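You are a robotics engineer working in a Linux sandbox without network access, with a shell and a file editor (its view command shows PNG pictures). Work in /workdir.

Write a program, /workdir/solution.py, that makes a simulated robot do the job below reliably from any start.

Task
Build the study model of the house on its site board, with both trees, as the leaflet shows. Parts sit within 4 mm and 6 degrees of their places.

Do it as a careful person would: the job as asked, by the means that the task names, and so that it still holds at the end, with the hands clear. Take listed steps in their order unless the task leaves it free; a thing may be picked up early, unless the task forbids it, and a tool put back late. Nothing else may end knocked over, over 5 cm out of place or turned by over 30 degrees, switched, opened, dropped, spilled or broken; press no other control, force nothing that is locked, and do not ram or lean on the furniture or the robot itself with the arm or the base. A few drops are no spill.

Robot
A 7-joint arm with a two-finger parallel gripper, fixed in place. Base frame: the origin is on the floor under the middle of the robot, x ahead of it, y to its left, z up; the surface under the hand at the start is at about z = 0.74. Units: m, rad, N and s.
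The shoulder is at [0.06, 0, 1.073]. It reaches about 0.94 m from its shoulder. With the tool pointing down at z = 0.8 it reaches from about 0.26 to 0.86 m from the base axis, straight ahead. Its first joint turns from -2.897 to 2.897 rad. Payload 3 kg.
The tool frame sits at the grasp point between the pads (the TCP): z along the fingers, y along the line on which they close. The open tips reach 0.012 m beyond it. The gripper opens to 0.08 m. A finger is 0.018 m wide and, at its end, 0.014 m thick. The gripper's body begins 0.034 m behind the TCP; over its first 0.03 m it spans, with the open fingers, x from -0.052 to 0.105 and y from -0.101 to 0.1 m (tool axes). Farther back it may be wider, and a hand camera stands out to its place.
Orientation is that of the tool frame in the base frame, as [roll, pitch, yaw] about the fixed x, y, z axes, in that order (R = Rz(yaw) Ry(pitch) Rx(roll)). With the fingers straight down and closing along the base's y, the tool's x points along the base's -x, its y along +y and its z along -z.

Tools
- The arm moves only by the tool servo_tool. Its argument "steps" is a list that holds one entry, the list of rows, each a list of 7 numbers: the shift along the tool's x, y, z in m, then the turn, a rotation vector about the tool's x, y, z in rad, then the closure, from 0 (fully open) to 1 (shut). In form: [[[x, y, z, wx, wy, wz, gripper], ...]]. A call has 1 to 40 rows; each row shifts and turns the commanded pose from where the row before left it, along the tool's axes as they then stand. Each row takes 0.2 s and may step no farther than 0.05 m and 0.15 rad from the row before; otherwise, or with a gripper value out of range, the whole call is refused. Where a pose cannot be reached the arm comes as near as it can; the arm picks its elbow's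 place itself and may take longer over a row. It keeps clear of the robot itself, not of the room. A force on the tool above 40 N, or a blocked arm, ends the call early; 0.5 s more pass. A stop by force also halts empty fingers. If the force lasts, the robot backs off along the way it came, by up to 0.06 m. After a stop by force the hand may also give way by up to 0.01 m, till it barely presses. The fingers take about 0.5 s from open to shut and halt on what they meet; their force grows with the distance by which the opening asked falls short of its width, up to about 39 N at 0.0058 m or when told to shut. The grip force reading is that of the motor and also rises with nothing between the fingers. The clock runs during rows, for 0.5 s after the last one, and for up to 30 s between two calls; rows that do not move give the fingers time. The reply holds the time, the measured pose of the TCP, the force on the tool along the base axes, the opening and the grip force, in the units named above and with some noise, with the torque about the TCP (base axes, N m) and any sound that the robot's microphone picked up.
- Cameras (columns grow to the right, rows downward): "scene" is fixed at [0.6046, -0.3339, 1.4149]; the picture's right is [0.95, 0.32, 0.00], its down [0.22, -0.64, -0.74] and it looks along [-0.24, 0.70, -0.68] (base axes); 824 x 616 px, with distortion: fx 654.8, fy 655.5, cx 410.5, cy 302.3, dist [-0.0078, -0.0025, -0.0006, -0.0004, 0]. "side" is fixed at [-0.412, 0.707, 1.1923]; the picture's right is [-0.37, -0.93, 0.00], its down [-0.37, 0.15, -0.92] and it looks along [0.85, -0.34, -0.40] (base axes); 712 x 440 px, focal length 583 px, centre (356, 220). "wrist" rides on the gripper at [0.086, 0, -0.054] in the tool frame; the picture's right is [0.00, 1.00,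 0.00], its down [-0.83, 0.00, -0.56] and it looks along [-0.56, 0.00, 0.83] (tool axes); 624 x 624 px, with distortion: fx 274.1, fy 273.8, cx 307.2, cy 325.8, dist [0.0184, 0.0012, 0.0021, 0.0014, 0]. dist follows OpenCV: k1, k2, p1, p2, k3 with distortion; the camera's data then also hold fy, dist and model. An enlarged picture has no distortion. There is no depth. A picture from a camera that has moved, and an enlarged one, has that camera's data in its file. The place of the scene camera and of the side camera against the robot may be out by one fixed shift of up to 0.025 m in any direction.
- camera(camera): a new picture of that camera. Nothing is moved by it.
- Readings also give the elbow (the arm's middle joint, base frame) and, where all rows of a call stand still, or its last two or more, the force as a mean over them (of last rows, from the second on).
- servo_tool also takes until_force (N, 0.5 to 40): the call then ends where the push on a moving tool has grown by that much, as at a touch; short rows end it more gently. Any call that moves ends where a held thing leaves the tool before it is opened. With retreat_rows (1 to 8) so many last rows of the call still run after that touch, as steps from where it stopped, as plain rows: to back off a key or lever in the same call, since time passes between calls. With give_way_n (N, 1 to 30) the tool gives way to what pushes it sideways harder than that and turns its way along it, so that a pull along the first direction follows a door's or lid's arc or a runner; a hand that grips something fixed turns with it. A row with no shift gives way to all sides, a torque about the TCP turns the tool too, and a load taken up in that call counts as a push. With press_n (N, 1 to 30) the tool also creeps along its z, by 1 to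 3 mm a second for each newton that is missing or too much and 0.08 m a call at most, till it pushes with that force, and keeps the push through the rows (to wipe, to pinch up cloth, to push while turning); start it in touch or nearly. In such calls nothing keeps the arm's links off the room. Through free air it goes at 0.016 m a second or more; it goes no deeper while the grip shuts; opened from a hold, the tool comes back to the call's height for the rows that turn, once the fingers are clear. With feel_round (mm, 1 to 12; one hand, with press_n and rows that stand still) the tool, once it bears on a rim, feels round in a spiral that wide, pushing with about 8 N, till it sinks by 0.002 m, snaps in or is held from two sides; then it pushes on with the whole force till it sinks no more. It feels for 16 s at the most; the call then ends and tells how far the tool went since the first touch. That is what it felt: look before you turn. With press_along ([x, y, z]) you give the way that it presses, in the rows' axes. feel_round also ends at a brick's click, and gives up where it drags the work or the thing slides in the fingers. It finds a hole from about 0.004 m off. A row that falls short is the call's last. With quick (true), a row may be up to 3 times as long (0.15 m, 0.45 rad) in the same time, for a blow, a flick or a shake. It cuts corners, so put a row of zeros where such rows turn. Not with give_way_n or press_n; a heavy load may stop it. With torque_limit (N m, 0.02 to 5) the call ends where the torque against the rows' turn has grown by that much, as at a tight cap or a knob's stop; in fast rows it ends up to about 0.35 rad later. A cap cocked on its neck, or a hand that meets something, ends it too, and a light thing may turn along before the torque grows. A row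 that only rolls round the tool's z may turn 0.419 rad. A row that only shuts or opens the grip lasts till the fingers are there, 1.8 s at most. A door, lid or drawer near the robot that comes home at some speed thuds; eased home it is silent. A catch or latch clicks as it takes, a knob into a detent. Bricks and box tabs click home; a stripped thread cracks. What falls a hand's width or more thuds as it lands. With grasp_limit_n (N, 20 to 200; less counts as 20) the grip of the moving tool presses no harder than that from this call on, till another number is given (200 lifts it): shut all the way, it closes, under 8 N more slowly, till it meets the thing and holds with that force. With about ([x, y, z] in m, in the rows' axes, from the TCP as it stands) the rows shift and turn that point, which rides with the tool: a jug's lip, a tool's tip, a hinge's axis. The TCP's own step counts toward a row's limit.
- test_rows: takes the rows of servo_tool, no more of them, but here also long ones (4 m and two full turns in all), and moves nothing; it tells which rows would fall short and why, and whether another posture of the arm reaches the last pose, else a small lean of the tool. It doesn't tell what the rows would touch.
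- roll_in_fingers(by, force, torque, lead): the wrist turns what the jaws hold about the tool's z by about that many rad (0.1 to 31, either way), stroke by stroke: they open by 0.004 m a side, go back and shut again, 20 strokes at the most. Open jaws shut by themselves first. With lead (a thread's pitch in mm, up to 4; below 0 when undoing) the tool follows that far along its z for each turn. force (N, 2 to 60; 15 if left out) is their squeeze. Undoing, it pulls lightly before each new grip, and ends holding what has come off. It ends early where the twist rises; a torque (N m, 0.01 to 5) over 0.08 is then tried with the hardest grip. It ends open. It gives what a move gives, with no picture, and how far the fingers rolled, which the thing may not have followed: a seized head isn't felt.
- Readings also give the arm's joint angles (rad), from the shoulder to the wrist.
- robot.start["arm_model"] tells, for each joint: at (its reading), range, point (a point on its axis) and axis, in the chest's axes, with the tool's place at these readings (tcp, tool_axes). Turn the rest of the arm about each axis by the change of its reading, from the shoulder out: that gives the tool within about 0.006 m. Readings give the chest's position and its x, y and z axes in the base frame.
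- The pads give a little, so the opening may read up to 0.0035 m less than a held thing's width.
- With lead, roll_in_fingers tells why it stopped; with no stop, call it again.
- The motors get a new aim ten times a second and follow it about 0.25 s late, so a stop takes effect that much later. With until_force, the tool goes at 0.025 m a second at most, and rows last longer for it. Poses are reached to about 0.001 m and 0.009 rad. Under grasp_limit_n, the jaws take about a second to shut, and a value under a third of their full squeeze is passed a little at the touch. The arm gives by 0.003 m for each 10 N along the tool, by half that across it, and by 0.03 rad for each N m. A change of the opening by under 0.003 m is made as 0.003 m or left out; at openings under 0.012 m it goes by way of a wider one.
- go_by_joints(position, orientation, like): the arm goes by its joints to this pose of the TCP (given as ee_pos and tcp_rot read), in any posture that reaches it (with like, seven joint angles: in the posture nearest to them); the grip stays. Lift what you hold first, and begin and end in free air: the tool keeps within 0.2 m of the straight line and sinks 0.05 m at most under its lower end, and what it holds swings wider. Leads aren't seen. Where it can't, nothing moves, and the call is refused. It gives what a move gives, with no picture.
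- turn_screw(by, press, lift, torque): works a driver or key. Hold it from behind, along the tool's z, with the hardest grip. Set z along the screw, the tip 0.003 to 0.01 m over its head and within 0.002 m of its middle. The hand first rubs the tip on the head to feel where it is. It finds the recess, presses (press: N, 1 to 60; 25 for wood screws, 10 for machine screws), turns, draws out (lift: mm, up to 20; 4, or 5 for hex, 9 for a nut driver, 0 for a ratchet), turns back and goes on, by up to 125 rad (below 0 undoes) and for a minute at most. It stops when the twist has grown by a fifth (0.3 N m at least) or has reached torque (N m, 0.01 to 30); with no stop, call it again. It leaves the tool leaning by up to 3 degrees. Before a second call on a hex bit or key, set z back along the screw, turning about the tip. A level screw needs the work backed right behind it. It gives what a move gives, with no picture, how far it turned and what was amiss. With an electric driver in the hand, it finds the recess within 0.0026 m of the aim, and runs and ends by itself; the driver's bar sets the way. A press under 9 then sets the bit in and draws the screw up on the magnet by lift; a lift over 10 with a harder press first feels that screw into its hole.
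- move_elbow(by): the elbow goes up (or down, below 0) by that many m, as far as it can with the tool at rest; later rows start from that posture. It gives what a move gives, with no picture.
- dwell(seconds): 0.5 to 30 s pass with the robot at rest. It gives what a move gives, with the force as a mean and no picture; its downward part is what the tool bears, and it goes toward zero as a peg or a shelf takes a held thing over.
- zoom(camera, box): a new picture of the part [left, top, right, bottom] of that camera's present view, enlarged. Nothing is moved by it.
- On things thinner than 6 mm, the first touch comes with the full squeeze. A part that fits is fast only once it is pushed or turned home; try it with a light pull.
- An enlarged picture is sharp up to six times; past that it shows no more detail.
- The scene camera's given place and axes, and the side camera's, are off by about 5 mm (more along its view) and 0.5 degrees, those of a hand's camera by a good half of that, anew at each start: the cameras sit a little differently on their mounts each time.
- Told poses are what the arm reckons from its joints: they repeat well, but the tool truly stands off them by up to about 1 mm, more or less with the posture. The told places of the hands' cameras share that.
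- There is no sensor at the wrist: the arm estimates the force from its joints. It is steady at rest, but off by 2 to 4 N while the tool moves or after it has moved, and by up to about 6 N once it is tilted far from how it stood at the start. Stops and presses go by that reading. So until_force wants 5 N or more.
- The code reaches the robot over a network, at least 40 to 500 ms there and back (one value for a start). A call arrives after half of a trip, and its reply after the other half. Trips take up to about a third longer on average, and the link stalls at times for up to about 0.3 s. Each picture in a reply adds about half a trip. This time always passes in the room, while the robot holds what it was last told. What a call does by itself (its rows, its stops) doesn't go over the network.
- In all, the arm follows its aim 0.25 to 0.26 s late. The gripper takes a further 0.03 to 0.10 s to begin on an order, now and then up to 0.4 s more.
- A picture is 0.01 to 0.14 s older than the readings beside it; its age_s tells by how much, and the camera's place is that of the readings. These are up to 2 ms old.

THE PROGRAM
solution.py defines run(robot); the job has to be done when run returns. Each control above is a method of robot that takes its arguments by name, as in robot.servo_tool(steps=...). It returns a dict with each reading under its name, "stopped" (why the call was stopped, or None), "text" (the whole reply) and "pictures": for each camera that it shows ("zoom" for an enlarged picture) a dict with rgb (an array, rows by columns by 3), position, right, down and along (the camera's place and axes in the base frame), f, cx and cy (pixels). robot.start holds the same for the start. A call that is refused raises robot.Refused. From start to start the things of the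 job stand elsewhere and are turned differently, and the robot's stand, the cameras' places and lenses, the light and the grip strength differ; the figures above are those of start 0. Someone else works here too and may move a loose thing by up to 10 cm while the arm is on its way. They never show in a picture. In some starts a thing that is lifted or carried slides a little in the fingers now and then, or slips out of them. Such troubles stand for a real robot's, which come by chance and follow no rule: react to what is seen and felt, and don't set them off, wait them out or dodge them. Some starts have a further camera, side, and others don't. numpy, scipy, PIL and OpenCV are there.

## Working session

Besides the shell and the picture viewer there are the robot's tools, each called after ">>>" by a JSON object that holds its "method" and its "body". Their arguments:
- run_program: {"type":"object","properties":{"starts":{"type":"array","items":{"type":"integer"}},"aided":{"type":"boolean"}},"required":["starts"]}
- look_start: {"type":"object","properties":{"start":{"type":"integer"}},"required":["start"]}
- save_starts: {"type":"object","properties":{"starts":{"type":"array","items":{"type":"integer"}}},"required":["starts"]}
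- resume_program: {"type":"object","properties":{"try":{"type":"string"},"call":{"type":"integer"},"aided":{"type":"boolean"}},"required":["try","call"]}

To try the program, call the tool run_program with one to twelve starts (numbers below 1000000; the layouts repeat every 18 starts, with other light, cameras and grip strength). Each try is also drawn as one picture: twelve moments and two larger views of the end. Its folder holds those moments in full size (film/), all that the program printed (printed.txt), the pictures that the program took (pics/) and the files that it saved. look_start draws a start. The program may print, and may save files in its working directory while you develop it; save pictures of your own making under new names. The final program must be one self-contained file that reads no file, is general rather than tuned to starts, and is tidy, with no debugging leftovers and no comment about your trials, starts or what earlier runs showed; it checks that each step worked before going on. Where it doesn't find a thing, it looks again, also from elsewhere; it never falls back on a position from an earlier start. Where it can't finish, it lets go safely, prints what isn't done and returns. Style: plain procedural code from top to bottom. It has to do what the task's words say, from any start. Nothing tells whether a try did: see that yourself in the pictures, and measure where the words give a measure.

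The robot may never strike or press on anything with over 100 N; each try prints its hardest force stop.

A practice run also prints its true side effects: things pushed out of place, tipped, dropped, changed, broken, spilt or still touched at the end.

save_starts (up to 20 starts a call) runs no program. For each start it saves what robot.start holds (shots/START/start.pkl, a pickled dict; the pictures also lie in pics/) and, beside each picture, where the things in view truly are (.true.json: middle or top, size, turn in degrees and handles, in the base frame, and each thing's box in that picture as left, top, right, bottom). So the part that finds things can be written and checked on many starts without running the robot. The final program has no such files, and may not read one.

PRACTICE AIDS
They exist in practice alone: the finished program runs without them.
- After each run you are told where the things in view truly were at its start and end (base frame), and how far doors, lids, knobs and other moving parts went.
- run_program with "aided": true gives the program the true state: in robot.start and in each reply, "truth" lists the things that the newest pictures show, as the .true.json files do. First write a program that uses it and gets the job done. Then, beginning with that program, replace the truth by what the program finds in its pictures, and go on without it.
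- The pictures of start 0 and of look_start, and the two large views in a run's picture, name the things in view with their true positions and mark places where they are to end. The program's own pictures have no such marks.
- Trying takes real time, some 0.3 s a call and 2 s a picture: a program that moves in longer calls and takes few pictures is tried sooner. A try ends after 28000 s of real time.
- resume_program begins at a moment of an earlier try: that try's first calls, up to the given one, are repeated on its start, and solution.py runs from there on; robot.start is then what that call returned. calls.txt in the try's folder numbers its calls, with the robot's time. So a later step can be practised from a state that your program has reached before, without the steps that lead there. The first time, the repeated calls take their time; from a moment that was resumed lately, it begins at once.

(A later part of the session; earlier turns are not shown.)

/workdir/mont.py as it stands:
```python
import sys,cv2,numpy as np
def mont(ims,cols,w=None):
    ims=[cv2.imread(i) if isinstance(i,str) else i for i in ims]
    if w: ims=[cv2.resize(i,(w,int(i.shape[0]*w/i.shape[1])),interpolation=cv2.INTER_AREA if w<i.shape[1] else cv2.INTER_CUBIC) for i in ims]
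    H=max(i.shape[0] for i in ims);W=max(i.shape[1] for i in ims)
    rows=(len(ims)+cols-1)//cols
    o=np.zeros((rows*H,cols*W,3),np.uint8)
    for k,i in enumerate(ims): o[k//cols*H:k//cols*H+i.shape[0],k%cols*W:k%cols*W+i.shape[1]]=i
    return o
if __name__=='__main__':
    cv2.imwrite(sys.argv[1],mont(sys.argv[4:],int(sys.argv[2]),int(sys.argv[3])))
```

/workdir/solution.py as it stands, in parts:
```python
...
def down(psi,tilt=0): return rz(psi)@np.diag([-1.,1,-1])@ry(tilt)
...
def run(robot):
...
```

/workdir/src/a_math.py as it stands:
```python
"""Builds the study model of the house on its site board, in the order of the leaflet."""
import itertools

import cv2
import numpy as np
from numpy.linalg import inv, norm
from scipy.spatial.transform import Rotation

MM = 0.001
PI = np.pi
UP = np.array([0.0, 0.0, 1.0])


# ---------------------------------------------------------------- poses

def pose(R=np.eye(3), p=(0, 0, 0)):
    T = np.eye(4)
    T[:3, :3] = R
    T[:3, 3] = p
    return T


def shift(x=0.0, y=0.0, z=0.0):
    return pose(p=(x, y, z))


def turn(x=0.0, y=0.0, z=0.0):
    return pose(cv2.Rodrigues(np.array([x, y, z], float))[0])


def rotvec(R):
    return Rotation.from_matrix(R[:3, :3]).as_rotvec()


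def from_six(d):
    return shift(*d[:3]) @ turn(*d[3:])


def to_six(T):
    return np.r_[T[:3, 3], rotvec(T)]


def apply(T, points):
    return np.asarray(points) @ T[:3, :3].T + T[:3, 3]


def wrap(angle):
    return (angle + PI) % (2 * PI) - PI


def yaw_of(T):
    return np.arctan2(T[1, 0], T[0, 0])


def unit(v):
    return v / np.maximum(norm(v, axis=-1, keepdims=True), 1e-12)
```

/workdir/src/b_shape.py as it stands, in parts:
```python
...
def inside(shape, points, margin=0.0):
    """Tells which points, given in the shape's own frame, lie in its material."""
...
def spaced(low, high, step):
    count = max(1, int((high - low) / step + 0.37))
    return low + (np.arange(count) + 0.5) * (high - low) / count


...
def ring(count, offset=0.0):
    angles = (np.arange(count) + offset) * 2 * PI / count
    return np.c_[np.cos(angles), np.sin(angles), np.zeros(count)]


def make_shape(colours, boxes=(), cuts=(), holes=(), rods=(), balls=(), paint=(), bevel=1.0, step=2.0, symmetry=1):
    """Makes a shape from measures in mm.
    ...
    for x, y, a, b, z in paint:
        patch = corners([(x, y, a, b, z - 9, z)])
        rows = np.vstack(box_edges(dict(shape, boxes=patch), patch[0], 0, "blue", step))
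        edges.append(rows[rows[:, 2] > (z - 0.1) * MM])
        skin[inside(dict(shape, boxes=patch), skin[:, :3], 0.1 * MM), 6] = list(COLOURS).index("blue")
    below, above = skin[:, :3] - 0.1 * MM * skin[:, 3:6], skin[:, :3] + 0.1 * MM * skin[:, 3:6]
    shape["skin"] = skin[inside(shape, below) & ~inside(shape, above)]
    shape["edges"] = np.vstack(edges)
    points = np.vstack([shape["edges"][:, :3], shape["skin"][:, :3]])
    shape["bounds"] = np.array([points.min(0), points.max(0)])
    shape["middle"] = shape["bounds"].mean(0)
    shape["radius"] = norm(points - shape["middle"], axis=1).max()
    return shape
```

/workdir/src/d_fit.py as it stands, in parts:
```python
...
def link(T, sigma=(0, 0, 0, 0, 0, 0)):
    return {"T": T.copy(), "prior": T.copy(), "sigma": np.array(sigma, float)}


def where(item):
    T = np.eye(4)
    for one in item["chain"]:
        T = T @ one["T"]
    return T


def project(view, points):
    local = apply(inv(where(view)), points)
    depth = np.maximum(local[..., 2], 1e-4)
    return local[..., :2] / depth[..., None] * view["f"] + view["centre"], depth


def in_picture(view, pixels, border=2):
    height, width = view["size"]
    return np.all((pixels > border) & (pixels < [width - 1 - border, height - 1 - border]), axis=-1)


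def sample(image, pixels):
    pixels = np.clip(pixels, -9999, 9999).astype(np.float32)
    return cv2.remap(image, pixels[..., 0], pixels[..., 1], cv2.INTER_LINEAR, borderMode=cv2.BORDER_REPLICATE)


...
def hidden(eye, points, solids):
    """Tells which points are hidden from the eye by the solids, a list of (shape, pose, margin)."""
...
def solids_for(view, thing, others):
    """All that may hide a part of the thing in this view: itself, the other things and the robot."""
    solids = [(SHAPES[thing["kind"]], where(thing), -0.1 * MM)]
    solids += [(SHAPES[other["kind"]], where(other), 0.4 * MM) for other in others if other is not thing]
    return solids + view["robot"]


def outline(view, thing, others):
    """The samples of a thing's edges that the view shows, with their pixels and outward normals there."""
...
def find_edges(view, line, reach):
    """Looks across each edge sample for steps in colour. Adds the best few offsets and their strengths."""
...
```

>>> {"method": "run_program", "body": {"starts": [0], "aided": true}}

```text
start 0: the program ran to its end; ended at 82 s after 65 calls; force stops 0; side effects: none; picture: runs/011_start0/film.png
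truly, at the start (base frame, m): site board middle [0.411, 0.438, 0.749], turned 139.0 degrees; window wall middle [0.241, 0.721, 0.778], turned -54.0 degrees; red wall middle [0.159, 0.715, 0.778], turned -54.0 degrees; blue wall middle [0.151, 0.606, 0.778], turned -54.0 degrees; model column middle [0.559, 0.31, 0.782], turned -47.0 degrees; model column middle [0.593, 0.274, 0.782], turned -47.0 degrees; model column middle [0.599, 0.348, 0.782], turned -47.0 degrees; model column middle [0.633, 0.312, 0.782], turned -47.0 degrees; model staircase middle [0.455, 0.181, 0.778], turned 23.0 degrees; long floor slab middle [0.584, 0.115, 0.746], turned 140.0 degrees; terrace slab middle [0.111, 0.489, 0.746], turned 142.0 degrees; notched wall middle [0.208, 0.646, 0.772], turned -54.0 degrees; notched wall middle [0.102, 0.674, 0.772], turned -54.0 degrees; roof beam middle [0.297, 0.222, 0.748], turned -50.0 degrees; roof beam middle [0.292, 0.325, 0.748], turned 112.0 degrees; roof slab middle [0.533, 0.042, 0.757], turned -45.0 degrees
truly, at the end (base frame, m): site board middle [0.411, 0.438, 0.749], turned 138.0 degrees; window wall middle [0.241, 0.721, 0.778], turned -55.0 degrees; red wall middle [0.458, 0.34, 0.78], turned -131.0 degrees; blue wall middle [0.151, 0.606, 0.778], turned -55.0 degrees; model column middle [0.559, 0.31, 0.782], turned -47.0 degrees; model column middle [0.593, 0.274, 0.782], turned -47.0 degrees; model column middle [0.599, 0.348, 0.782], turned -47.0 degrees; model column middle [0.633, 0.312, 0.782], turned -47.0 degrees; model staircase middle [0.455, 0.181, 0.778], turned 23.0 degrees; long floor slab middle [0.584, 0.115, 0.746], turned 140.0 degrees; terrace slab middle [0.111, 0.489, 0.746], turned 142.0 degrees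; notched wall middle [0.208, 0.646, 0.772], turned -55.0 degrees; notched wall middle [0.103, 0.674, 0.772], turned -55.0 degrees; roof beam middle [0.297, 0.222, 0.748], turned -50.0 degrees; roof beam middle [0.292, 0.325, 0.748], turned 112.0 degrees; roof slab middle [0.533, 0.042, 0.757], turned -45.0 degrees
grip 0.035 0.0353 0.1 [0.3, 0.0, 0.2]
grip 0 0.012 38.0 [1.1, -0.1, -0.4]
-0.5 0 [-0.7  0.9 20.7]
     16 [-0.4  0.6 14.8] [ 0.1 -0.2 -0.3]
     13 [-0.6  0.6 12.4] [-0.  -0.1 -0.1]
     10 [-0.6  0.7  9.5] [ 0.8 -0.3 -0.4]
     8 [-0.6  0.6  7.8] [0.6 0.9 1.6]
     6 [-0.6  0.6  7.7] [0.5 1.6 4.7]
     4 [-0.6  0.5  7.7] [1.2 3.5 9.6]
     2 [-0.6  0.4  7.6] [ 1.5  5.2 13.8]
-1.5 0 [-1.3  0.1 21.2]
     16 [-1.1  0.2 17.1] [0.1 1.4 5.4]
0 0 [ 0.8  0.2 21.1]
     16 [ 0.5  0.2 17.6] [-0.2  2.1  5.5]
-0.5 -1 [-0.  -0.2 20.5]
     16 [-0.3 -0.2 17. ] [-0.1  2.3  5. ]
-0.5 -2 [ 0.3 -1.5 21.3]
     16 [ 0.  -1.7 17.7] [0.4 2.9 7.3]
-0.5 1 [-0.3  1.8 20.7]
     16 [-0.2  1.3 17.5] [-1.3  0.7  5.6]
-0.5 2 [-0.3  2.6 21.3]
     16 [-0.2  2.4 17.4] [-0.5  1.7  5.7]
-0.5 0 [-0.4 -0.  21.6]
     16 [-0.6  0.4 14.7] [ 0.4 -0.5  1.2]
     13 [-0.5  0.  12.3] [ 0.1 -0.   1.3]
     10 [-0.7  0.6  8.7] [0.1 0.5 2. ]
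     8 [-0.5  0.4  7.5] [0.7 1.2 3.2]
     6 [-0.5  0.4  7.5] [1.3 2.6 6.9]
     4 [-0.5  0.3  7.4] [ 1.8  4.2 11.2]
     2 [-0.4  0.1  7.3] [ 1.8  6.4 16.3]
grip 0.03 0.03 0.0 [-0.3, 0.4, 0.3]
```

```bash
cd /workdir && head -32 runs/011_start0/printed.txt
```

```text
grip 0.035 0.0353 0.1 [0.3, 0.0, 0.2]
grip 0 0.012 38.0 [1.1, -0.1, -0.4]
-0.5 0 [-0.7  0.9 20.7]
     16 [-0.4  0.6 14.8] [ 0.1 -0.2 -0.3]
     13 [-0.6  0.6 12.4] [-0.  -0.1 -0.1]
     10 [-0.6  0.7  9.5] [ 0.8 -0.3 -0.4]
     8 [-0.6  0.6  7.8] [0.6 0.9 1.6]
     6 [-0.6  0.6  7.7] [0.5 1.6 4.7]
     4 [-0.6  0.5  7.7] [1.2 3.5 9.6]
     2 [-0.6  0.4  7.6] [ 1.5  5.2 13.8]
-1.5 0 [-1.3  0.1 21.2]
     16 [-1.1  0.2 17.1] [0.1 1.4 5.4]
0 0 [ 0.8  0.2 21.1]
     16 [ 0.5  0.2 17.6] [-0.2  2.1  5.5]
-0.5 -1 [-0.  -0.2 20.5]
     16 [-0.3 -0.2 17. ] [-0.1  2.3  5. ]
-0.5 -2 [ 0.3 -1.5 21.3]
     16 [ 0.  -1.7 17.7] [0.4 2.9 7.3]
-0.5 1 [-0.3  1.8 20.7]
     16 [-0.2  1.3 17.5] [-1.3  0.7  5.6]
-0.5 2 [-0.3  2.6 21.3]
     16 [-0.2  2.4 17.4] [-0.5  1.7  5.7]
-0.5 0 [-0.4 -0.  21.6]
     16 [-0.6  0.4 14.7] [ 0.4 -0.5  1.2]
     13 [-0.5  0.  12.3] [ 0.1 -0.   1.3]
     10 [-0.7  0.6  8.7] [0.1 0.5 2. ]
     8 [-0.5  0.4  7.5] [0.7 1.2 3.2]
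     6 [-0.5  0.4  7.5] [1.3 2.6 6.9]
     4 [-0.5  0.3  7.4] [ 1.8  4.2 11.2]
     2 [-0.4  0.1  7.3] [ 1.8  6.4 16.3]
grip 0.03 0.03 0.0 [-0.3, 0.4, 0.3]
```

```bash
cd /workdir && tail -3 runs/002_start1/printed.txt | cut -c1-400; tail -3 runs/007_start1/printed.txt | cut -c1-600; grep -h "fall short" runs/*/printed.txt | head -3 | cut -c1-500; python3 - <<'EOF'
import pickle,json,numpy as np
np.set_printoptions(precision=3,suppress=True,linewidth=200)
st=pickle.load(open('shots/0/start.pkl','rb'));print(st['arm_model']);print([k for k in st]);print({k:v for k,v in st['pictures']['side'].items() if k!='rgb'})
L=pickle.load(open('dev/geo1.pkl','rb'));print([(l[1],l[2]['rgb'].shape) for l in L[:5]])
for s in range(18):
    st=pickle.load(open(f'shots/{s}/start.pkl','rb'));th={}
    for c in st['pictures']:
        for t in json.load(open(f'shots/{s}/pics/000_{c}.true.json'))['things']: th[(t['name'],tuple(t['centre']))]=t
    b=lambda p:np.degrees(np.arctan2(p[1],p[0]-.06))
    B=[t for t in th.values() if t['name']=='site board'][0];bb=b(B['centre'])
    x=[b(t['centre'])-bb for t in th.values()]
    print(s,'board %.0f'%bb,'parts %.0f %.0f'%(min(x),max(x)),'hand %.0f'%(b(st['ee_pos'])-bb),st['ee_pos'],'scene %.0f'%(b(st['pictures']['scene']['position'])-bb),np.array(st['pictures']['scene']['position']),'side %.0f'%(b(st['pictures']['side']['position'])-bb),np.array(st['pictures']['side']['position']))
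EOF
```

```text
Refused: row 1 steps farther than a row can; nothing moved
0.40 {'stopped': None, 'would fall short': "row 1 (row 1: the arm would meet the robot's body; short by 0.0 m and 1.518 rad; another posture of the arm reaches the last pose)"} <class 'dict'>
would fall short: row 1 (row 1: the arm would meet the robot's body; short by 0.0 m and 1.518 rad; another posture of the arm reaches the last pose)
{'at': [0.65642, -0.32358, 0.03351, 2.43404, 0.01274, 1.03219, 0.6826], 'range': [[-2.86234, 2.86234], [-1.72788, 1.72788], [-2.86234, 2.86234], [0.10472, 3.03687], [-2.86234, 2.86234], [-0.57596, 3.12414], [-3.64774, 2.07694]], 'point': [[0.06, 0.0, 0.0], [0.06, 0.0, 0.0], [-0.0196, -0.0613, 0.2996], [0.0406, -0.0114, 0.3258], [0.3287, 0.2237, 0.1993], [0.3287, 0.2237, 0.1993], [0.3969, 0.2791, 0.0922]], 'axis': [[0.0, 0.0, 1.0], [-0.6102, 0.7922, 0.0], [-0.252, -0.1941, 0.9481], [-0.6351, 0.7724, -0.0107], [0.6661, 0.5406, -0.5138], [-0.6301, 0.7765, 0.0002], [-0.0009, -0.0004, -1.0]], 'slides': [False, False, False, False, False, False, False], 'tcp': [0.3968, 0.279, -0.0078], 'tool_axes': [[-1.0, 0.0009, 0.0009], [0.0009, 1.0, -0.0004], [-0.0009, -0.0004, -1.0]]}
['stopped', 'text', 'time_s', 'ee_pos', 'tcp_rot', 'contact_force', 'wrist_torque', 'opening', 'gripper_force', 'joint angles', 'elbow', 'chest position', 'chest axes', 'pictures', 'arm_model']
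{'position': array([-0.412,  0.707,  1.192]), 'right': array([-0.366, -0.931,  0.   ]), 'down': array([-0.37 ,  0.146, -0.917]), 'along': array([ 0.854, -0.336, -0.398]), 'f': 583.2, 'cx': 356.0, 'cy': 220.0, 'age_s': 0.022}
[('scene', (613, 824, 3)), ('side', (440, 712, 3)), ('wrist', (624, 624, 3)), ('wrist', (624, 624, 3)), ('scene', (613, 824, 3))]
0 board 51 parts -46 35 hand -12 [0.3968, 0.279, 1.0652] scene -83 [ 0.605 -0.334  1.415] side 72 [-0.412  0.707  1.192]
1 board 56 parts -48 39 hand -30 [0.4451, 0.1928, 1.0061] scene 74 [-0.38   0.527  1.466] side -93 [ 0.658 -0.447  1.191]
2 board 39 parts -37 34 hand -15 [0.4756, 0.1853, 1.0637] scene 63 [-0.073  0.621  1.527] side -86 [ 0.809 -0.818  1.265]
3 board 51 parts -38 29 hand 16 [0.2015, 0.3384, 1.0393] scene -80 [ 0.45  -0.215  1.554] side 79 [-0.405  0.551  1.162]
4 board 68 parts -44 38 hand 27 [0.0199, 0.4252, 1.0429] scene -84 [ 0.65  -0.166  1.51 ] side -113 [ 0.771 -0.704  1.105]
5 board -4 parts -46 45 hand -35 [0.3388, -0.2315, 1.0401] scene 89 [0.117 0.644 1.385] side 124 [-0.56   1.094  1.523]
6 board 36 parts -42 47 hand -26 [0.54, 0.0799, 0.9888] scene 89 [-0.269  0.464  1.434] side -68 [ 0.881 -0.521  1.072]
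7 board 35 parts -39 47 hand -9 [0.4245, 0.181, 1.0358] scene -76 [ 0.617 -0.482  1.413] side 89 [-0.298  0.529  1.273]
8 board 57 parts -51 26 hand -26 [0.4076, 0.2044, 1.0794] scene 62 [-0.259  0.582  1.464] side 78 [-0.728  0.799  1.137]
9 board 55 parts -42 36 hand 36 [0.0513, 0.4995, 0.9854] scene -74 [ 0.618 -0.198  1.521] side -108 [ 0.624 -0.752  1.244]
10 board 46 parts -44 43 hand -44 [0.4183, 0.0131, 1.0263] scene 65 [-0.167  0.6    1.596] side -82 [ 0.779 -0.517  1.15 ]
11 board 48 parts -41 29 hand -10 [0.4609, 0.3082, 1.0336] scene 71 [-0.235  0.548  1.388] side -91 [ 0.842 -0.745  1.216]
12 board 37 parts -36 37 hand 7 [0.3763, 0.3068, 1.0528] scene -63 [ 0.613 -0.266  1.567] side 99 [-0.324  0.364  1.172]
13 board 53 parts -50 37 hand 19 [0.1815, 0.3687, 0.9893] scene -85 [ 0.745 -0.435  1.81 ] side -83 [ 1.105 -0.612  1.26 ]
14 board 42 parts -38 46 hand -19 [0.4283, 0.1592, 1.0763] scene 63 [-0.114  0.657  1.572] side -94 [ 0.736 -0.866  1.227]
15 board 70 parts -48 32 hand 30 [-0.0261, 0.4757, 1.0232] scene -103 [ 0.522 -0.3    1.882] side -128 [ 0.281 -0.353  1.259]
16 board 47 parts -51 40 hand -33 [0.4799, 0.1041, 1.025] scene 73 [-0.218  0.496  1.573] side -96 [ 0.552 -0.565  1.253]
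17 board -12 parts -48 55 hand -7 [0.3866, -0.1077, 1.0057] scene 86 [0.247 0.65  1.383] side -86 [-0.045 -0.772  1.24 ]tail: cannot open 'runs/002_start1/printed.txt' for reading: No such file or directory
```

```bash
cd /workdir && python3 - <<'EOF'
import pickle,cv2
from mont import mont
L=pickle.load(open('dev/geo1.pkl','rb'))
ims=[l[2]['rgb'][...,::-1] for l in L if l[0] in('hand','roof2','column4','red4','red0')]
cv2.imwrite('/tmp/a.png',mont(ims,3,500))
EOF
```

```text
(no output)
```

View /tmp/a.png

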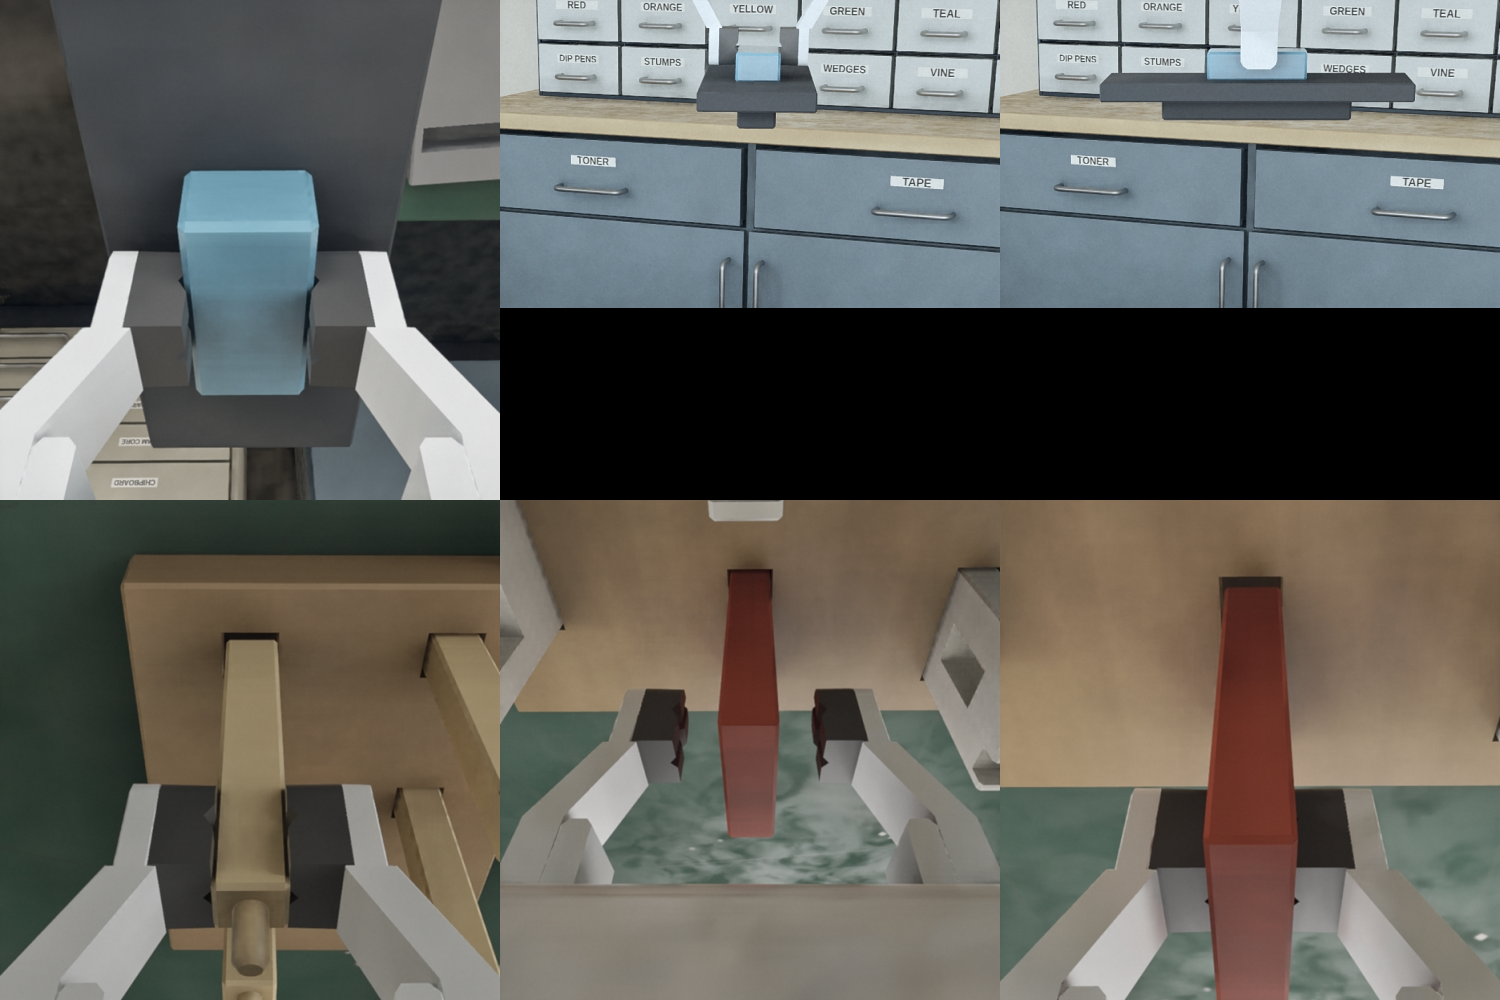

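```bash
cd /workdir && grep -B12 "robot_link" runs/007_start1/printed.txt | cut -c1-300 | head -30; sed -n '/def run/,$p' runs/007_start1/solution.py | cut -c1-260
```

```text
Traceback (most recent call last):
  File "solution.py", line 50, in run
    do([(z+x+w*9)*d*(-1)**(i+1)])
    ~~^^^^^^^^^^^^^^^^^^^^^^^^^^^
  File "solution.py", line 44, in do
    S['r']=robot.servo_tool(steps=[[[*map(float,r),0] for r in rows]])
           ~~~~~~~~~~~~~~~~^^^^^^^^^^^^^^^^^^^^^^^^^^^^^^^^^^^^^^^^^^^
def run(robot):
    init(robot)
    T=pose(down(np.radians(49)),[.39,.45,.86]);go(T)
    def do(rows):
        S['r']=robot.servo_tool(steps=[[[*map(float,r),0] for r in rows]])
        p=robot.zoom(camera='wrist',box=[112,0,502,390])['pictures']['zoom'];S['log'].append((np.array(rows),p,S['r']))
    z=np.array([0,0,.001,0,0,0]);w=np.array([0,0,0,0,0,.001]);x=np.r_[T[0,:3],0,0,0]*.001;y=np.r_[T[1,:3],0,0,0]*.001
    do([0*z])
    for i in range(5): do([x])
    for i,d in enumerate((1.3,1.5,1.7,2.3,2.5,2.7,3.3,3.5,4.5,5.3,6.5,7.3,9.5,10.3,14.5,15.3,20.5,21.3)):
        do([(z+x+w*9)*d*(-1)**(i+1)])
    for i in range(6):
        do([-(z+x+w*9)*5,0*z,0*z,(z+x+w*9)*5.2])
    save()
```

```bash
cd /workdir && cat > src/c_kit.py <<'EOF'


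# ---------------------------------------------------------------- the kit and the leaflet's steps

# Colours as (log red/green, log blue/green, log brightness) against the board's, each with its spread.
COLOURS = {
    "board": (0.0, 0.0, -0.05, 0.05, 0.06, 0.35),
    "rack": (0.035, 0.0, -0.3, 0.05, 0.06, 0.35),
    "pine": (-0.02, 0.0, -0.05, 0.05, 0.06, 0.4),
    "beam": (0.19, -0.06, -0.42, 0.08, 0.07, 0.4),
    "red": (0.51, 0.02, -0.6, 0.15, 0.09, 0.4),
    "blue": (-0.40, 0.31, -0.15, 0.11, 0.07, 0.4),
    "white": (-0.085, 0.16, 0.0, 0.04, 0.05, 0.35),
    "grey": (-0.11, 0.215, -0.1, 0.035, 0.04, 0.3),
    "dark": (-0.15, 0.24, -0.78, 0.04, 0.04, 0.3),
    "leaf": (-0.45, -0.4, -0.6, 0.1, 0.14, 0.45),
    "table": (-0.45, 0.05, -0.7, 0.12, 0.07, 0.4),
}
SHAPES = {
    "site board": make_shape(
        ["board"], [(0, 0, 280, 190, 0, 18)],
        cuts=[(-100, 42, 12.6, 48.6, 8, 18), (-36, 60, 80.6, 12.6, 8, 18), (42, 13.5, 48.6, 12.6, 8, 18),
              (-45, 26, 12.6, 12.6, 8, 18), (56, 56, 12.6, 12.6, 8, 18), (26, -72, 12.6, 12.6, 8, 18),
              (58, -72, 12.6, 12.6, 8, 18), (-21, -40, 66.6, 26.6, 8, 18)],
        holes=[(113, 30, 5.3, 8, 18), (-110, -60, 5.3, 8, 18)], paint=[(106.5, -45, 43, 70, 18.05)], step=3),
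    "leaflet": make_shape(["white"], [(0, 148, 425, 296, 0, 3)], bevel=0.1, step=6),
    "wall rack": make_shape(
        ["rack"], [(0, 0, 170, 190, 0, 16)], step=3,
        cuts=[(0, 70, 81.6, 13.6, 6, 16)] + [(x, y, 49.6, 13.6, 6, 16) for x in (-42, 42) for y in (0, -70)]),
    "column rack": make_shape(
        ["rack"], [(0, 0, 110, 160, 0, 16)], step=3, holes=[(x, 58, 5.4, 6, 16) for x in (-33, 33)],
        cuts=[(x, y, 13.6, 13.6, 6, 16) for x in (-25, 25) for y in (-60, -5)]),
    "red wall": make_shape(["red"], [(0, 0, 48, 12, 0, 64)], bevel=0.8, symmetry=2),
    "blue wall": make_shape(["blue"], [(0, 0, 48, 12, 0, 64)], bevel=0.8, symmetry=2),
    "window wall": make_shape(
        ["white"], [(0, 0, 80, 12, 0, 64)], cuts=[(x, 0, 20, 12.01, 28, 50) for x in (-18, 18)], bevel=0.8, symmetry=2),
    "notched wall": make_shape(
        ["white"], [(0, 0, 48, 12, 0, 52)], bevel=0.8, symmetry=2,
        cuts=[(0, 0, 16, 12.01, 17, 36)] + [(x, 0, 10.6, 12.01, 47, 52.01) for x in (-15, 15)]),
    "column": make_shape(["pine"], [(0, 0, 12, 12, 0, 64)], rods=[(0, 0, 2.9, 64, 72.6)], bevel=0.8, symmetry=4),
    "staircase": make_shape(
        ["pine"], [(-29 + 8 * k, 0, 8, 26, 0, 17 + 8.5 * k) for k in range(7)] + [(28, 0, 10, 26, 0, 76.2)], bevel=0.7),
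    "long slab": make_shape(
        ["grey"], [(0, 0, 180, 56, 0, 12)], cuts=[(x, 0, 12.6, 48.6, 4, 12) for x in (-65, 45)],
        holes=[(-25, -16, 3.3, -0.01, 12), (76, 14, 3.3, -0.01, 12)], bevel=0.75),
    "terrace slab": make_shape(
        ["grey"], [(0, 0, 56, 98, 0, 12)], holes=[(x, -36, 3.3, -0.01, 12) for x in (-16, 16)], bevel=0.75),
    "beam": make_shape(
        ["beam"], [(0, 0, 144, 10, 0, 16)], cuts=[(x, 0, 12.6, 10.01, -0.01, 4) for x in (-55, 55)],
        bevel=0.7, symmetry=2),
    "roof": make_shape(
        ["dark", "blue"], [(0, 0, 96.2, 18.8, 0, 11), (0, 0, 156, 56, 11, 20), (0, 0, 50, 22, 20, 33.5)], symmetry=2),
    "tree": make_shape(["pine", "leaf"], rods=[(0, 0, 5, 0, 50)], balls=[(58.3, 18)], bevel=0.8, symmetry=24),
}
LEAFLET_LEAN = np.radians(60.6)

# The places that the racks offer: rack, x, y and height in mm.
RACK_SLOTS = ([("wall rack", x, y, 6) for x, y in ((0, 70), (-42, 0), (42, 0), (-42, -70), (42, -70))]
              + [("column rack", x, y, 6) for x in (-25, 25) for y in (-60, -5)])

# The leaflet: each part, its foot on the board (mm), its turn (degrees) and the earlier steps that it fits into.
STEPS = [
    ("blue wall", 42, 13.5, 8, 0, ()),
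    ("red wall", -100, 42, 8, 90, ()),
    ("window wall", -36, 60, 8, 0, ()),
    ("column", -45, 26, 8, 0, ()),
    ("column", 56, 56, 8, 0, ()),
    ("column", 26, -72, 8, 0, ()),
    ("column", 58, -72, 8, 0, ()),
    ("staircase", -21, -40, 8, 0, ()),
    ("long slab", -20, 42, 72, 0, (3, 4)),
    ("terrace slab", 42, -36, 72, 0, (5, 6)),
    ("notched wall", -85, 42, 76, 90, (8,)),
    ("notched wall", 25, 42, 76, 90, (8,)),
    ("beam", -30, 27, 119, 0, (10, 11)),
    ("beam", -30, 57, 119, 0, (10, 11)),
    ("roof", -30, 42, 124, 0, (12, 13)),
    ("tree", 113, 30, 8, 0, ()),
    ("tree", -110, -60, 8, 0, ()),
]
EOF
cat > src/e_arm.py <<'EOF'


# ---------------------------------------------------------------- moving the arm

def solid(boxes):
    """A bare shape, good for hiding things and for keeping clear of them."""
    boxes = np.reshape(boxes, (-1, 2, 3))
    low, high = boxes[:, 0].min(0), boxes[:, 1].max(0)
    corners = np.array([corner for box in boxes for corner in itertools.product(*box.T)])
    return {"boxes": boxes, "cuts": (), "rods": (), "balls": (), "corners": corners,
            "bounds": np.array([low, high]), "middle": (low + high) / 2, "radius": norm(high - low) / 2}


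@functools.lru_cache(maxsize=None)
def hand_shape(opening):
    """The gripper's body, the box and the camera on it, the wrist and both fingers, in the tool frame."""
    half = opening / 2 / MM
    boxes = [(-34, -104, -112, 34, 104, -33), (-54, -25, -103, -30, 25, -48),
             (30, -22, -132, 113, 22, -35), (-60, -102, -330, 60, 60, -110)]
    for width, thickness, low, high in ((9, 14, -8, 12), (10, 18, -15, -8), (11, 22, -22, -15), (11, 28, -34, -22)):
        boxes += [(-width, half, low, width, half + thickness, high), (-width, -half - thickness, low, width, -half, high)]
    return solid(np.array(boxes) * MM)


def robot_solids(job):
    """The hand and the arm as they stand, as far as they may hide things."""
    joints = [job["shoulder"] - 0.35 * UP, job["shoulder"], np.array(job["reading"]["elbow"]),
              apply(job["hand"], -0.21 * UP)]
    solids = [(hand_shape(round(job["reading"]["opening"], 3)), job["hand"], 1 * MM)]
    for start, end in zip(joints, joints[1:]):
        along = unit(end - start)
        side = unit(np.cross(along, [0.01, 0.02, 1.0]))
        limb = solid([-0.085, -0.085, -0.05, 0.085, 0.085, norm(end - start)])
        solids.append((limb, pose(np.c_[side, np.cross(along, side), along], start), 1 * MM))
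    return solids


def take_reading(job, reply, free_air=True):
    """Takes in a reply. Rows count from the commanded pose, which is never told: a filter keeps track of it."""
    hand = pose(Rotation.from_euler("xyz", reply["tcp_rot"]).as_matrix(), reply["ee_pos"])
    job.update(reading=reply, hand=hand, hand_link=link(hand, HAND_SIGMA))
    if job["held"]:
        job["held"]["chain"][0] = job["hand_link"]
    scatter = np.diag([0.4 * MM] * 3 + [0.003] * 3) ** 2
    miss = np.r_[hand[:3, 3] - job["aim"][:3, 3], rotvec(hand @ inv(job["aim"]))]
    if reply["stopped"] or (free_air and (norm(miss[:3]) > 4 * MM or norm(miss[3:]) > 0.03)):
        job.update(aim=hand, aim_doubt=4 * scatter)
    elif free_air:
        gain = job["aim_doubt"] @ inv(job["aim_doubt"] + scatter)
        step = gain @ miss
        job["aim"] = pose(turn(*step[3:])[:3, :3] @ job["aim"][:3, :3], job["aim"][:3, 3] + step[:3])
        job["aim_doubt"] = job["aim_doubt"] - gain @ job["aim_doubt"] + 0.002 * scatter


def rows_through(job, poses, stride=None):
    """The rows that lead through the poses; with a stride, they are cut short enough to be run."""
    rows, last = [], job["aim"]
    for T in poses:
        step = to_six(inv(last) @ T)
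        count = 1 + int(max(norm(step[:3]) / stride, norm(step[3:]) / 0.145)) if stride else 1
        between = [from_six(step * k / count) for k in range(count + 1)]
        rows += [to_six(inv(a) @ b).tolist() + [job["closure"]] for a, b in zip(between, between[1:])]
        last = T
    return rows


def move(job, poses, stride=0.048, free_air=True, **options):
    """Moves the tool through the poses. Tells whether it got there without a stop."""
    rows = rows_through(job, poses, stride)
    lever = np.eye(6)
    lever[:3, 3:] = np.cross(poses[-1][:3, 3] - job["aim"][:3, 3], np.eye(3))
    for first in range(0, len(rows), 40):
        reply = job["robot"].servo_tool(steps=[rows[first:first + 40]], **options)
        if reply["stopped"]:
            note(job, "STOP", reply["stopped"], reply["ee_pos"], reply["contact_force"], reply["opening"])  #dbg
            break
    job.update(aim=poses[-1], aim_doubt=lever @ job["aim_doubt"] @ lever.T)
    take_reading(job, reply, free_air)
    return not reply["stopped"]


def set_fingers(job, opening):
    job["closure"] = float(np.clip(1 - opening / WIDEST, 0, 1))
    take_reading(job, job["robot"].servo_tool(steps=[[[0.0] * 6 + [job["closure"]]]]), free_air=False)


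def in_reach(job, poses):
    try:
        reply = job["robot"].test_rows(steps=[rows_through(job, poses)])
    except job["robot"].Refused:
        note(job, "test refused")  #dbg
        return False
    if reply.get("would fall short"): note(job, "short:", len(poses), reply["would fall short"][:200])  #dbg
    return not reply.get("would fall short")


def to_polar(job, T):
    """A tool pose as bearing and distance from the shoulder, height, the wrist's roll and the tool's lean."""
    offset = T[..., :2, 3] - job["shoulder"][:2]
    bearing = np.arctan2(offset[..., 1], offset[..., 0])
    heading = np.arctan2(-T[..., 1, 0] - T[..., 0, 1], T[..., 1, 1] - T[..., 0, 0])
    roll = wrap(bearing - heading - job["rolls"].mean()) + job["rolls"].mean()
    lean = np.arccos(np.clip(-T[..., 2, 2], -1, 1)) / np.maximum(np.hypot(T[..., 2, 0], T[..., 2, 1]), 1e-6)
    return np.stack([bearing, norm(offset, axis=-1), T[..., 2, 3], roll, -lean * T[..., 2, 1], lean * T[..., 2, 0]], -1)


def from_polar(job, bearing, distance, height, roll, lean_x=0.0, lean_y=0.0):
    return (shift(*job["shoulder"][:2]) @ turn(z=bearing) @ shift(distance, 0, height)
            @ turn(z=-roll) @ turn(y=PI) @ turn(lean_x, lean_y))


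def obstacles(job, without=()):
    """Points on all that the hand must not meet."""
    clouds = [apply(where(thing), SHAPES[thing["kind"]]["points"]) for thing in job["things"]
              if thing["chain"] and not any(thing is other for other in without)]
    clouds += [camera["T"][:3, 3] + 0.05 * ring(8) + z * UP for camera in job["fixed"].values() for z in (-0.04, 0.04)]
    return np.vstack(clouds)


def gap(points, shape, T, most=0.03):
    """The room between the points and a bare shape, up to the given most."""
    local = apply(inv(T), points)
    for axis in (2, 0, 1):
        local = local[np.abs(local[:, axis] - shape["middle"][axis]) < np.ptp(shape["bounds"][:, axis]) / 2 + most]
    for low, high in shape["boxes"]:
        beyond = np.maximum(np.maximum(low - local, local - high), 0)
        most = min(most, np.sqrt(np.einsum("ij,ij->i", beyond, beyond).min(initial=1)))
    return most


def route(job, start, goal, points, bodies):
    """The way up, round the shoulder at the lowest clear height, and down. Bodies are (shape, pose in the hand)."""
    a, b = to_polar(job, start), to_polar(job, goal)
    length = norm(start[:2, 3] - goal[:2, 3])
    share = np.linspace(0, 1, 4 + 3 * int(max(length / 0.09, norm(a[3:] - b[3:]) / 0.56)))
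    way = a + share[:, None] * (b - a)
    pull = np.clip(np.minimum(share, 1 - share) * length / 0.2, 0, 1)
    way[:, 1] += pull * (np.clip(way[:, 1], 0.36, 0.6) - way[:, 1])
    way[:, 2] = max(a[2], b[2])
    for place in way:
        while place[2] < job["table"] + 0.4 and any(
                gap(points, shape, from_polar(job, *place) @ T, 0.02) < 0.019 for shape, T in bodies):
            way[:, 2] += 0.01
    across = [from_polar(job, *place) for place in way[::3]]
    return across[:1] + across + across[-1:] + [goal]


def moving_bodies(job):
    bodies = [(hand_shape(WIDEST), np.eye(4))]
    if job["held"]:
        bodies.append((solid(SHAPES[job["held"]["kind"]]["bounds"]), inv(job["hand"]) @ where(job["held"])))
    return bodies + [(hand_shape(0.03), np.eye(4)), (hand_shape(0.0), np.eye(4))]


def travel(job, goal):
    """Takes the hand to a pose in free air. Tells whether it arrived."""
    way = route(job, job["aim"], goal, obstacles(job, [job["held"]]), moving_bodies(job))
    return in_reach(job, way) and move(job, way) and norm(job["hand"][:3, 3] - goal[:3, 3]) < 5 * MM
EOF
python3 - <<'EOF'
s=open('src/a_math.py').read()
s=s.replace("import itertools\n","import functools\nimport itertools\n").replace("UP = np.array([0.0, 0.0, 1.0])\n","""UP = np.array([0.0, 0.0, 1.0])
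TABLE_HEIGHT = 0.74
WIDEST = 0.08
HAND_SIGMA = (0.4 * MM, 0.4 * MM, 0.4 * MM, 0.001, 0.001, 0.001)
""")
open('src/a_math.py','w').write(s)
s=open('src/b_shape.py').read()
s=s.replace("""    points = np.vstack([shape["edges"][:, :3], shape["skin"][:, :3]])
""","""    points = shape["points"] = np.vstack([shape["edges"][:, :3], shape["skin"][:, :3]])
""")
open('src/b_shape.py','w').write(s)
EOF
cat > src/f_see.py <<'EOF'


# ---------------------------------------------------------------- taking pictures

def told_camera(picture):
    axes = np.c_[picture["right"], picture["down"], picture["along"]]
    return pose(Rotation.from_matrix(axes).as_matrix(), picture["position"])


def bare_view(job, name, picture):
    chain = [job["hand_link"], job["mount"]] if name == "wrist" else [job["fixed"][name]]
    return {"name": name, "chain": chain, "f": picture["f"], "centre": np.array([picture["cx"], picture["cy"]]) - 0.5,
            "size": picture["rgb"].shape[:2], "cast": job["casts"].get(name), "robot": robot_solids(job)}


def look(job, name, points=None):
    """A list with a new view of that camera, enlarged round the points; it is empty if they are out of sight."""
    whole = bare_view(job, name, job["robot"].start["pictures"][name])
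    size = np.array(whole["size"][::-1])
    box = np.r_[0, 0, size]
    if points is not None:
        pixels = project(whole, points)[0]
        pixels = pixels[in_picture(whole, pixels)]
        if not len(pixels):
            return []
        extent = size * np.clip(((np.ptp(pixels, axis=0) + 24) / size).max(), 1 / 6, 1)
        corner = np.clip((pixels.min(0) + pixels.max(0) - extent) / 2, 0, size - extent)
        box = np.r_[corner, corner + extent]
    picture = job["robot"].zoom(camera=name, box=[int(edge) for edge in box])["pictures"]["zoom"]
    if name == "wrist":
        told = told_camera(picture) @ inv(job["told_mount"])
        told[:3, 3] = (told[:3, 3] + job["hand"][:3, 3]) / 2
        job["hand"] = told
        job["hand_link"].update(link(told, HAND_SIGMA))
    view = bare_view(job, name, picture)
    if name != "wrist":
        view["chain"].append(link(np.eye(4), (0.3 * MM, 0.3 * MM, 0, 0.0005, 0.0005, 0.0005)))
    view.update(image=picture["rgb"].astype(np.float32) / 255, grain=0.004)
    job["count"] = view["number"] = job.get("count", 0) + 1  #dbg
    return [view]


def around(thing, margin):
    """The corners of the thing's bounds, grown by the margin."""
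    return apply(where(thing), solid(SHAPES[thing["kind"]]["bounds"] + [[-margin], [margin]])["corners"])


# ---------------------------------------------------------------- finding things

def hues(rgb):
    logs = np.log(rgb + np.float32(0.03))
    return np.stack([logs[..., 0] - logs[..., 1], logs[..., 2] - logs[..., 1], logs.mean(-1)], -1)


def likeness(view, rgb, colour):
    """How well colours in a view match a colour of the kit, from 0 to 1."""
    model = np.array(list(COLOURS.values()), np.float32)[colour]
    cast, slack = ((0.13, -0.24, -0.45), 1.6) if view["cast"] is None else (view["cast"], 1.0)
    distance = (((hues(rgb) - np.float32(cast) - model[..., :3]) / (slack * model[..., 3:])) ** 2).sum(-1)
    return 1 / (1 + (distance / 6) ** 3)


def known(job):
    return [thing for thing in job["things"] if thing["found"]]


def skin_colours(view, thing, others):
    """The colours that the view shows on the thing's visible faces, and the kit's colours there."""
    skin, T, eye = SHAPES[thing["kind"]]["skin"], where(thing), where(view)[:3, 3]
    points = apply(T, skin[:, :3])
    pixels = project(view, points)[0]
    keep = ((unit(eye - points) * (skin[:, 3:6] @ T[:3, :3].T)).sum(1) > 0.25) & in_picture(view, pixels)
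    keep[keep] = ~hidden(eye, points[keep], solids_for(view, thing, others))
    return sample(view["image"], pixels[None])[0][keep], skin[keep, 6].astype(int)


def agreement(views, thing, others):
    """How well the views bear out the thing's pose, from 0 to 1, and what share of its edges they show."""
    edges, colours = [np.zeros(3)], [np.full(1, 0.5)]
    for view in views:
        line = outline(view, thing, others)
        if len(line["local"]):
            find_edges(view, line, 1.5 * MM)
            tolerance = np.hypot(1.0, 0.5 * MM * line["scale"])[:, None]
            hits = (np.minimum(line["quality"] / 0.35, 1) / (1 + (line["offsets"] / tolerance) ** 4)).max(1)
            edges.append(hits[line["vague"] == 0])
            colours.append(likeness(view, *skin_colours(view, thing, others)))
    thing["parts"] = np.concatenate(edges).mean(), np.concatenate(colours).mean()  #dbg
    score = np.concatenate(edges).mean() * min(1.0, np.concatenate(colours).mean() / 0.5)
    return score, max(map(len, edges)) / len(SHAPES[thing["kind"]]["edges"])


def silhouette(view, shape, T):
    """A mask of the pixels that a shape covers."""
    mask = np.zeros(view["size"], np.uint8)
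    lumps = [solid(box)["corners"] for box in shape["boxes"]] or [shape["points"]]
    for lump in lumps:
        pixels, depth = project(view, apply(T, lump))
        if depth.min() > 1 * MM:
            cv2.fillConvexPoly(mask, cv2.convexHull(np.clip(pixels, -9999, 9999).round().astype(np.int32)), 1)
    return cv2.dilate(mask, np.ones((3, 3), np.uint8))


def open_pixels(view, others):
    """Weights that leave out the pixels which the robot and the known things account for."""
    weight = np.ones(view["size"], np.float32)
    for thing in others:
        shape = SHAPES[thing["kind"]]
        mask = silhouette(view, shape, where(thing)) > 0
        for colour in np.unique(shape["skin"][:, 6]).astype(int):
            weight[mask] *= 1 - likeness(view, view["image"][mask], colour)
    rows, columns = np.mgrid[2:view["size"][0]:4, 2:view["size"][1]:4]
    rays = np.c_[(np.c_[columns.ravel(), rows.ravel()] - view["centre"]) / view["f"], np.ones(rows.size)]
    robot = hidden(where(view)[:3, 3], apply(where(view), 2 * rays), view["robot"]).reshape(rows.shape)
    return weight * cv2.resize(1 - robot.astype(np.float32), view["size"][::-1])


def probes(shape, step):
    """Points just inside and just outside of a shape, with their colours and their weights in a search."""
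    edges = shape["edges"][shape["edges"][:, 12] > 0]
    round_skin = shape["skin"][np.abs(shape["skin"][:, 3:6]).max(1) < 0.99]
    outer = np.vstack([np.c_[edges[:, :3] + step * (edges[:, 6:9] + edges[:, 9:12]), edges[:, 13]],
                       np.c_[round_skin[:, :3] + 1.4 * step * round_skin[:, 3:6], round_skin[:, 6]]])
    outer = outer[~inside(shape, outer[:, :3], step / 2)]
    inner = np.c_[shape["skin"][:, :3] - 1.5 * MM * shape["skin"][:, 3:6], shape["skin"][:, 6]]
    shares = {colour: np.sqrt(np.mean(inner[:, 3] == colour)) for colour in np.unique(inner[:, 3])}
    rows = []
    for colour, share in shares.items():
        for points, sign in ((inner, 1), (outer, -1)):
            chosen = np.random.default_rng(0).permutation(points[points[:, 3] == colour])[:int(60 * share) + 4]
            rows += [np.r_[row, sign * share / sum(shares.values()) / len(chosen)] for row in chosen]
    return np.array(rows)


def search(job, kind, views, weights, rests, count):
    """The likeliest poses of a thing on the table, by where the views agree on its colours."""
    shape = SHAPES[kind]
    cell = float(np.clip(np.median(np.ptp(shape["bounds"], axis=0)) / 18, 4 * MM, 10 * MM))
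    corner, far_corner = job["area"]
    size = ((far_corner - corner) / cell).astype(int)
    rows = probes(shape, 1.2 * cell)
    evidence, layers, results = {}, {}, []

    def layer(colour, level):
        if colour not in evidence:
            evidence[colour] = [cv2.blur(np.dstack([weight * likeness(view, view["image"], colour), weight]), (3, 3))
                                for view, weight in zip(views, weights)]
        if (colour, level) not in layers:
            plane = np.array([[0, cell, corner[0]], [cell, 0, corner[1]], [0, 0, job["table"] + level * cell], [0, 0, 1]])
            total = np.zeros((*size, 2), np.float32)
            for view, image in zip(views, evidence[colour]):
                lens = np.array([[view["f"], 0, view["centre"][0]], [0, view["f"], view["centre"][1]], [0, 0, 1]])
                total += cv2.warpPerspective(image, lens @ inv(where(view))[:3] @ plane, (int(size[1]), int(size[0])),
                                             flags=cv2.WARP_INVERSE_MAP | cv2.INTER_LINEAR)
            layers[colour, level] = ((total[..., 0] + 0.05) / (total[..., 1] + 0.15)).ravel() ** 2
        return layers[colour, level]

    for rest in rests:
        middle = apply(rest, shape["centre"])
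        rest = shift(-middle[0], -middle[1]) @ rest
        points = apply(rest, rows[:, :3]) / cell
        stack = [layer(int(colour), int(round(level))) for colour, level in zip(rows[:, 3], points[:, 2])]
        presence = np.max([layer(int(colour), int(round(middle[2] / cell))) for colour in set(rows[:, 3])], axis=0)
        seeds = np.flatnonzero(cv2.dilate(presence.reshape(size), np.ones((5, 5), np.uint8)) > 0.25)
        sweep = 2 * PI / (shape["symmetry"] if abs(rest[2, 2]) > 0.99 else 1)
        for yaw in spaced(0, sweep, 1.3 / norm(points[:, :2], axis=1).max()) if len(seeds) else ():
            offsets = apply(turn(z=yaw), points)[:, :2].round().astype(int) @ [size[1], 1]
            score = sum(weight * one.take(seeds + offset, mode="clip")
                        for one, offset, weight in zip(stack, offsets, rows[:, 4].tolist()))
            places = np.c_[seeds // size[1], seeds % size[1]] * cell + corner
            for _ in range(3):
                best = score.argmax()
                results.append((score[best], shift(*places[best], job["table"]) @ turn(z=yaw) @ rest))
                score[norm(places - places[best], axis=1) < 0.03] = -1
    chosen = []
    for score, T in sorted(results, key=lambda result: -result[0]):
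        if score > 0.06 and len(chosen) < count and all(apart(kind, T, other) > 4 * cell for other in chosen):
            chosen.append(T)
            job.setdefault("scores", []).append(round(float(score), 2))  #dbg
    return chosen


def twins(kind, T):
    """The poses in which a thing looks just as it does in this one."""
    count = SHAPES[kind]["symmetry"]
    return [T @ turn(z=2 * PI * k / count) for k in range(count)]


def apart(kind, T, other):
    """How far a thing's corners lie from each other in two poses, at the most."""
    corners = solid(SHAPES[kind]["bounds"])["corners"]
    return min(norm(apply(twin, corners) - apply(other, corners), axis=1).max() for twin in twins(kind, T))
EOF
python3 - <<'EOF'
s=open('src/b_shape.py').read()
s=s.replace("""    shape["middle"] = shape["bounds"].mean(0)
""","""    shape["middle"] = shape["bounds"].mean(0)
    shape["centre"] = shape["skin"][:, :3].mean(0)
""")
open('src/b_shape.py','w').write(s)
EOF
cat > dev/dbg.py <<'EOF'


import pickle, time  #dbg
np.set_printoptions(precision=2, suppress=True, linewidth=200)  #dbg
T0 = time.time()  #dbg
def note(job, *words):  #dbg
    with open("log.txt", "a") as f: print("%4.0f %5.1f #%d" % (time.time() - T0, job["reading"]["time_s"], job.get("count", 0)), *[round(float(w), 2) if isinstance(w, (float, np.floating)) else w for w in words], file=f)  #dbg
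def pack(view):  #dbg
    return dict(view, image=cv2.imencode(".png", (view["image"] * 255).round().astype(np.uint8))[1])  #dbg
def dump(job, name, views, **more):  #dbg
    with open("%03d_%s.pkl" % (job.get("count", 0), name), "wb") as f: pickle.dump(({k: v for k, v in job.items() if k != "robot"}, [pack(v) for v in views], more), f)  #dbg
EOF
cat > build.py <<'EOF'
import sys,glob
final='final' in sys.argv
files=sorted(glob.glob('/workdir/src/*.py'))
if not final: files.insert(1,'/workdir/dev/dbg.py')
files+=[a for a in sys.argv[1:] if a.endswith('.py')]
s=''.join(open(f).read() for f in files)
if final: s=''.join(l for l in s.splitlines(True) if not l.rstrip().endswith('#dbg'))
open('/workdir/solution.py','w').write(s);compile(s,'solution.py','exec');print(len(s.splitlines()),'lines')
EOF
cat > dev/off.py <<'EOF'
import sys,glob,json,os;sys.path[:0]=['/workdir']
from mont import mont
_f=sorted(glob.glob('/workdir/src/*.py'));_f.insert(1,'/workdir/dev/dbg.py')
for _x in _f: exec(compile(open(_x).read(),_x,'exec'))
def note(job,*w): print('   ',*[round(float(x),2) if isinstance(x,(float,np.floating)) else x for x in w])
def dump(*a,**k): pass
KN={'site board':'site board','window wall':'window wall','red wall':'red wall','blue wall':'blue wall','model column':'column','model staircase':'staircase','long floor slab':'long slab','terrace slab':'terrace slab','notched wall':'notched wall','roof beam':'beam','roof slab':'roof'}
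def truth(s):
    th={}
    for f in glob.glob(f'/workdir/shots/{s%18}/pics/*.true.json'):
        for t in json.load(open(f))['things']: th[(t['name'],tuple(t['centre']))]=t
    return [(KN[t['name']],shift(*t['centre'][:2],t['foot_top_z'][0])@turn(z=np.radians(t['yaw']))) for t in th.values()]
def load(f):
    job,views,more=pickle.load(open(f,'rb'))
    for v in views: v['image']=cv2.imdecode(v['image'],1).astype('f4')/255
    return job,views,more
def draw(view,things,others=None,k=1):
    im=(view['image'][...,::-1]*255).astype('u1').copy()
    if k>1: im=cv2.resize(im,None,fx=k,fy=k,interpolation=cv2.INTER_CUBIC)
    for t in things:
        l=outline(view,t,others or things)
        for q,c in zip(l['pixels'],l['vague']): cv2.circle(im,tuple((((q+.5)*k-.5)*16).round().astype(int)),13,(255,0,0) if c else (0,0,255),-1,cv2.LINE_AA,4)
    return im
class Fake:
    Refused=ValueError
    def __init__(s,n): s.start=pickle.load(open(f'/workdir/shots/{n}/start.pkl','rb'))
    def zoom(s,camera,box): return {'pictures':{'zoom':s.start['pictures'][camera]}}
    def test_rows(s,steps): return {}
EOF
```

```text
(no output)
```

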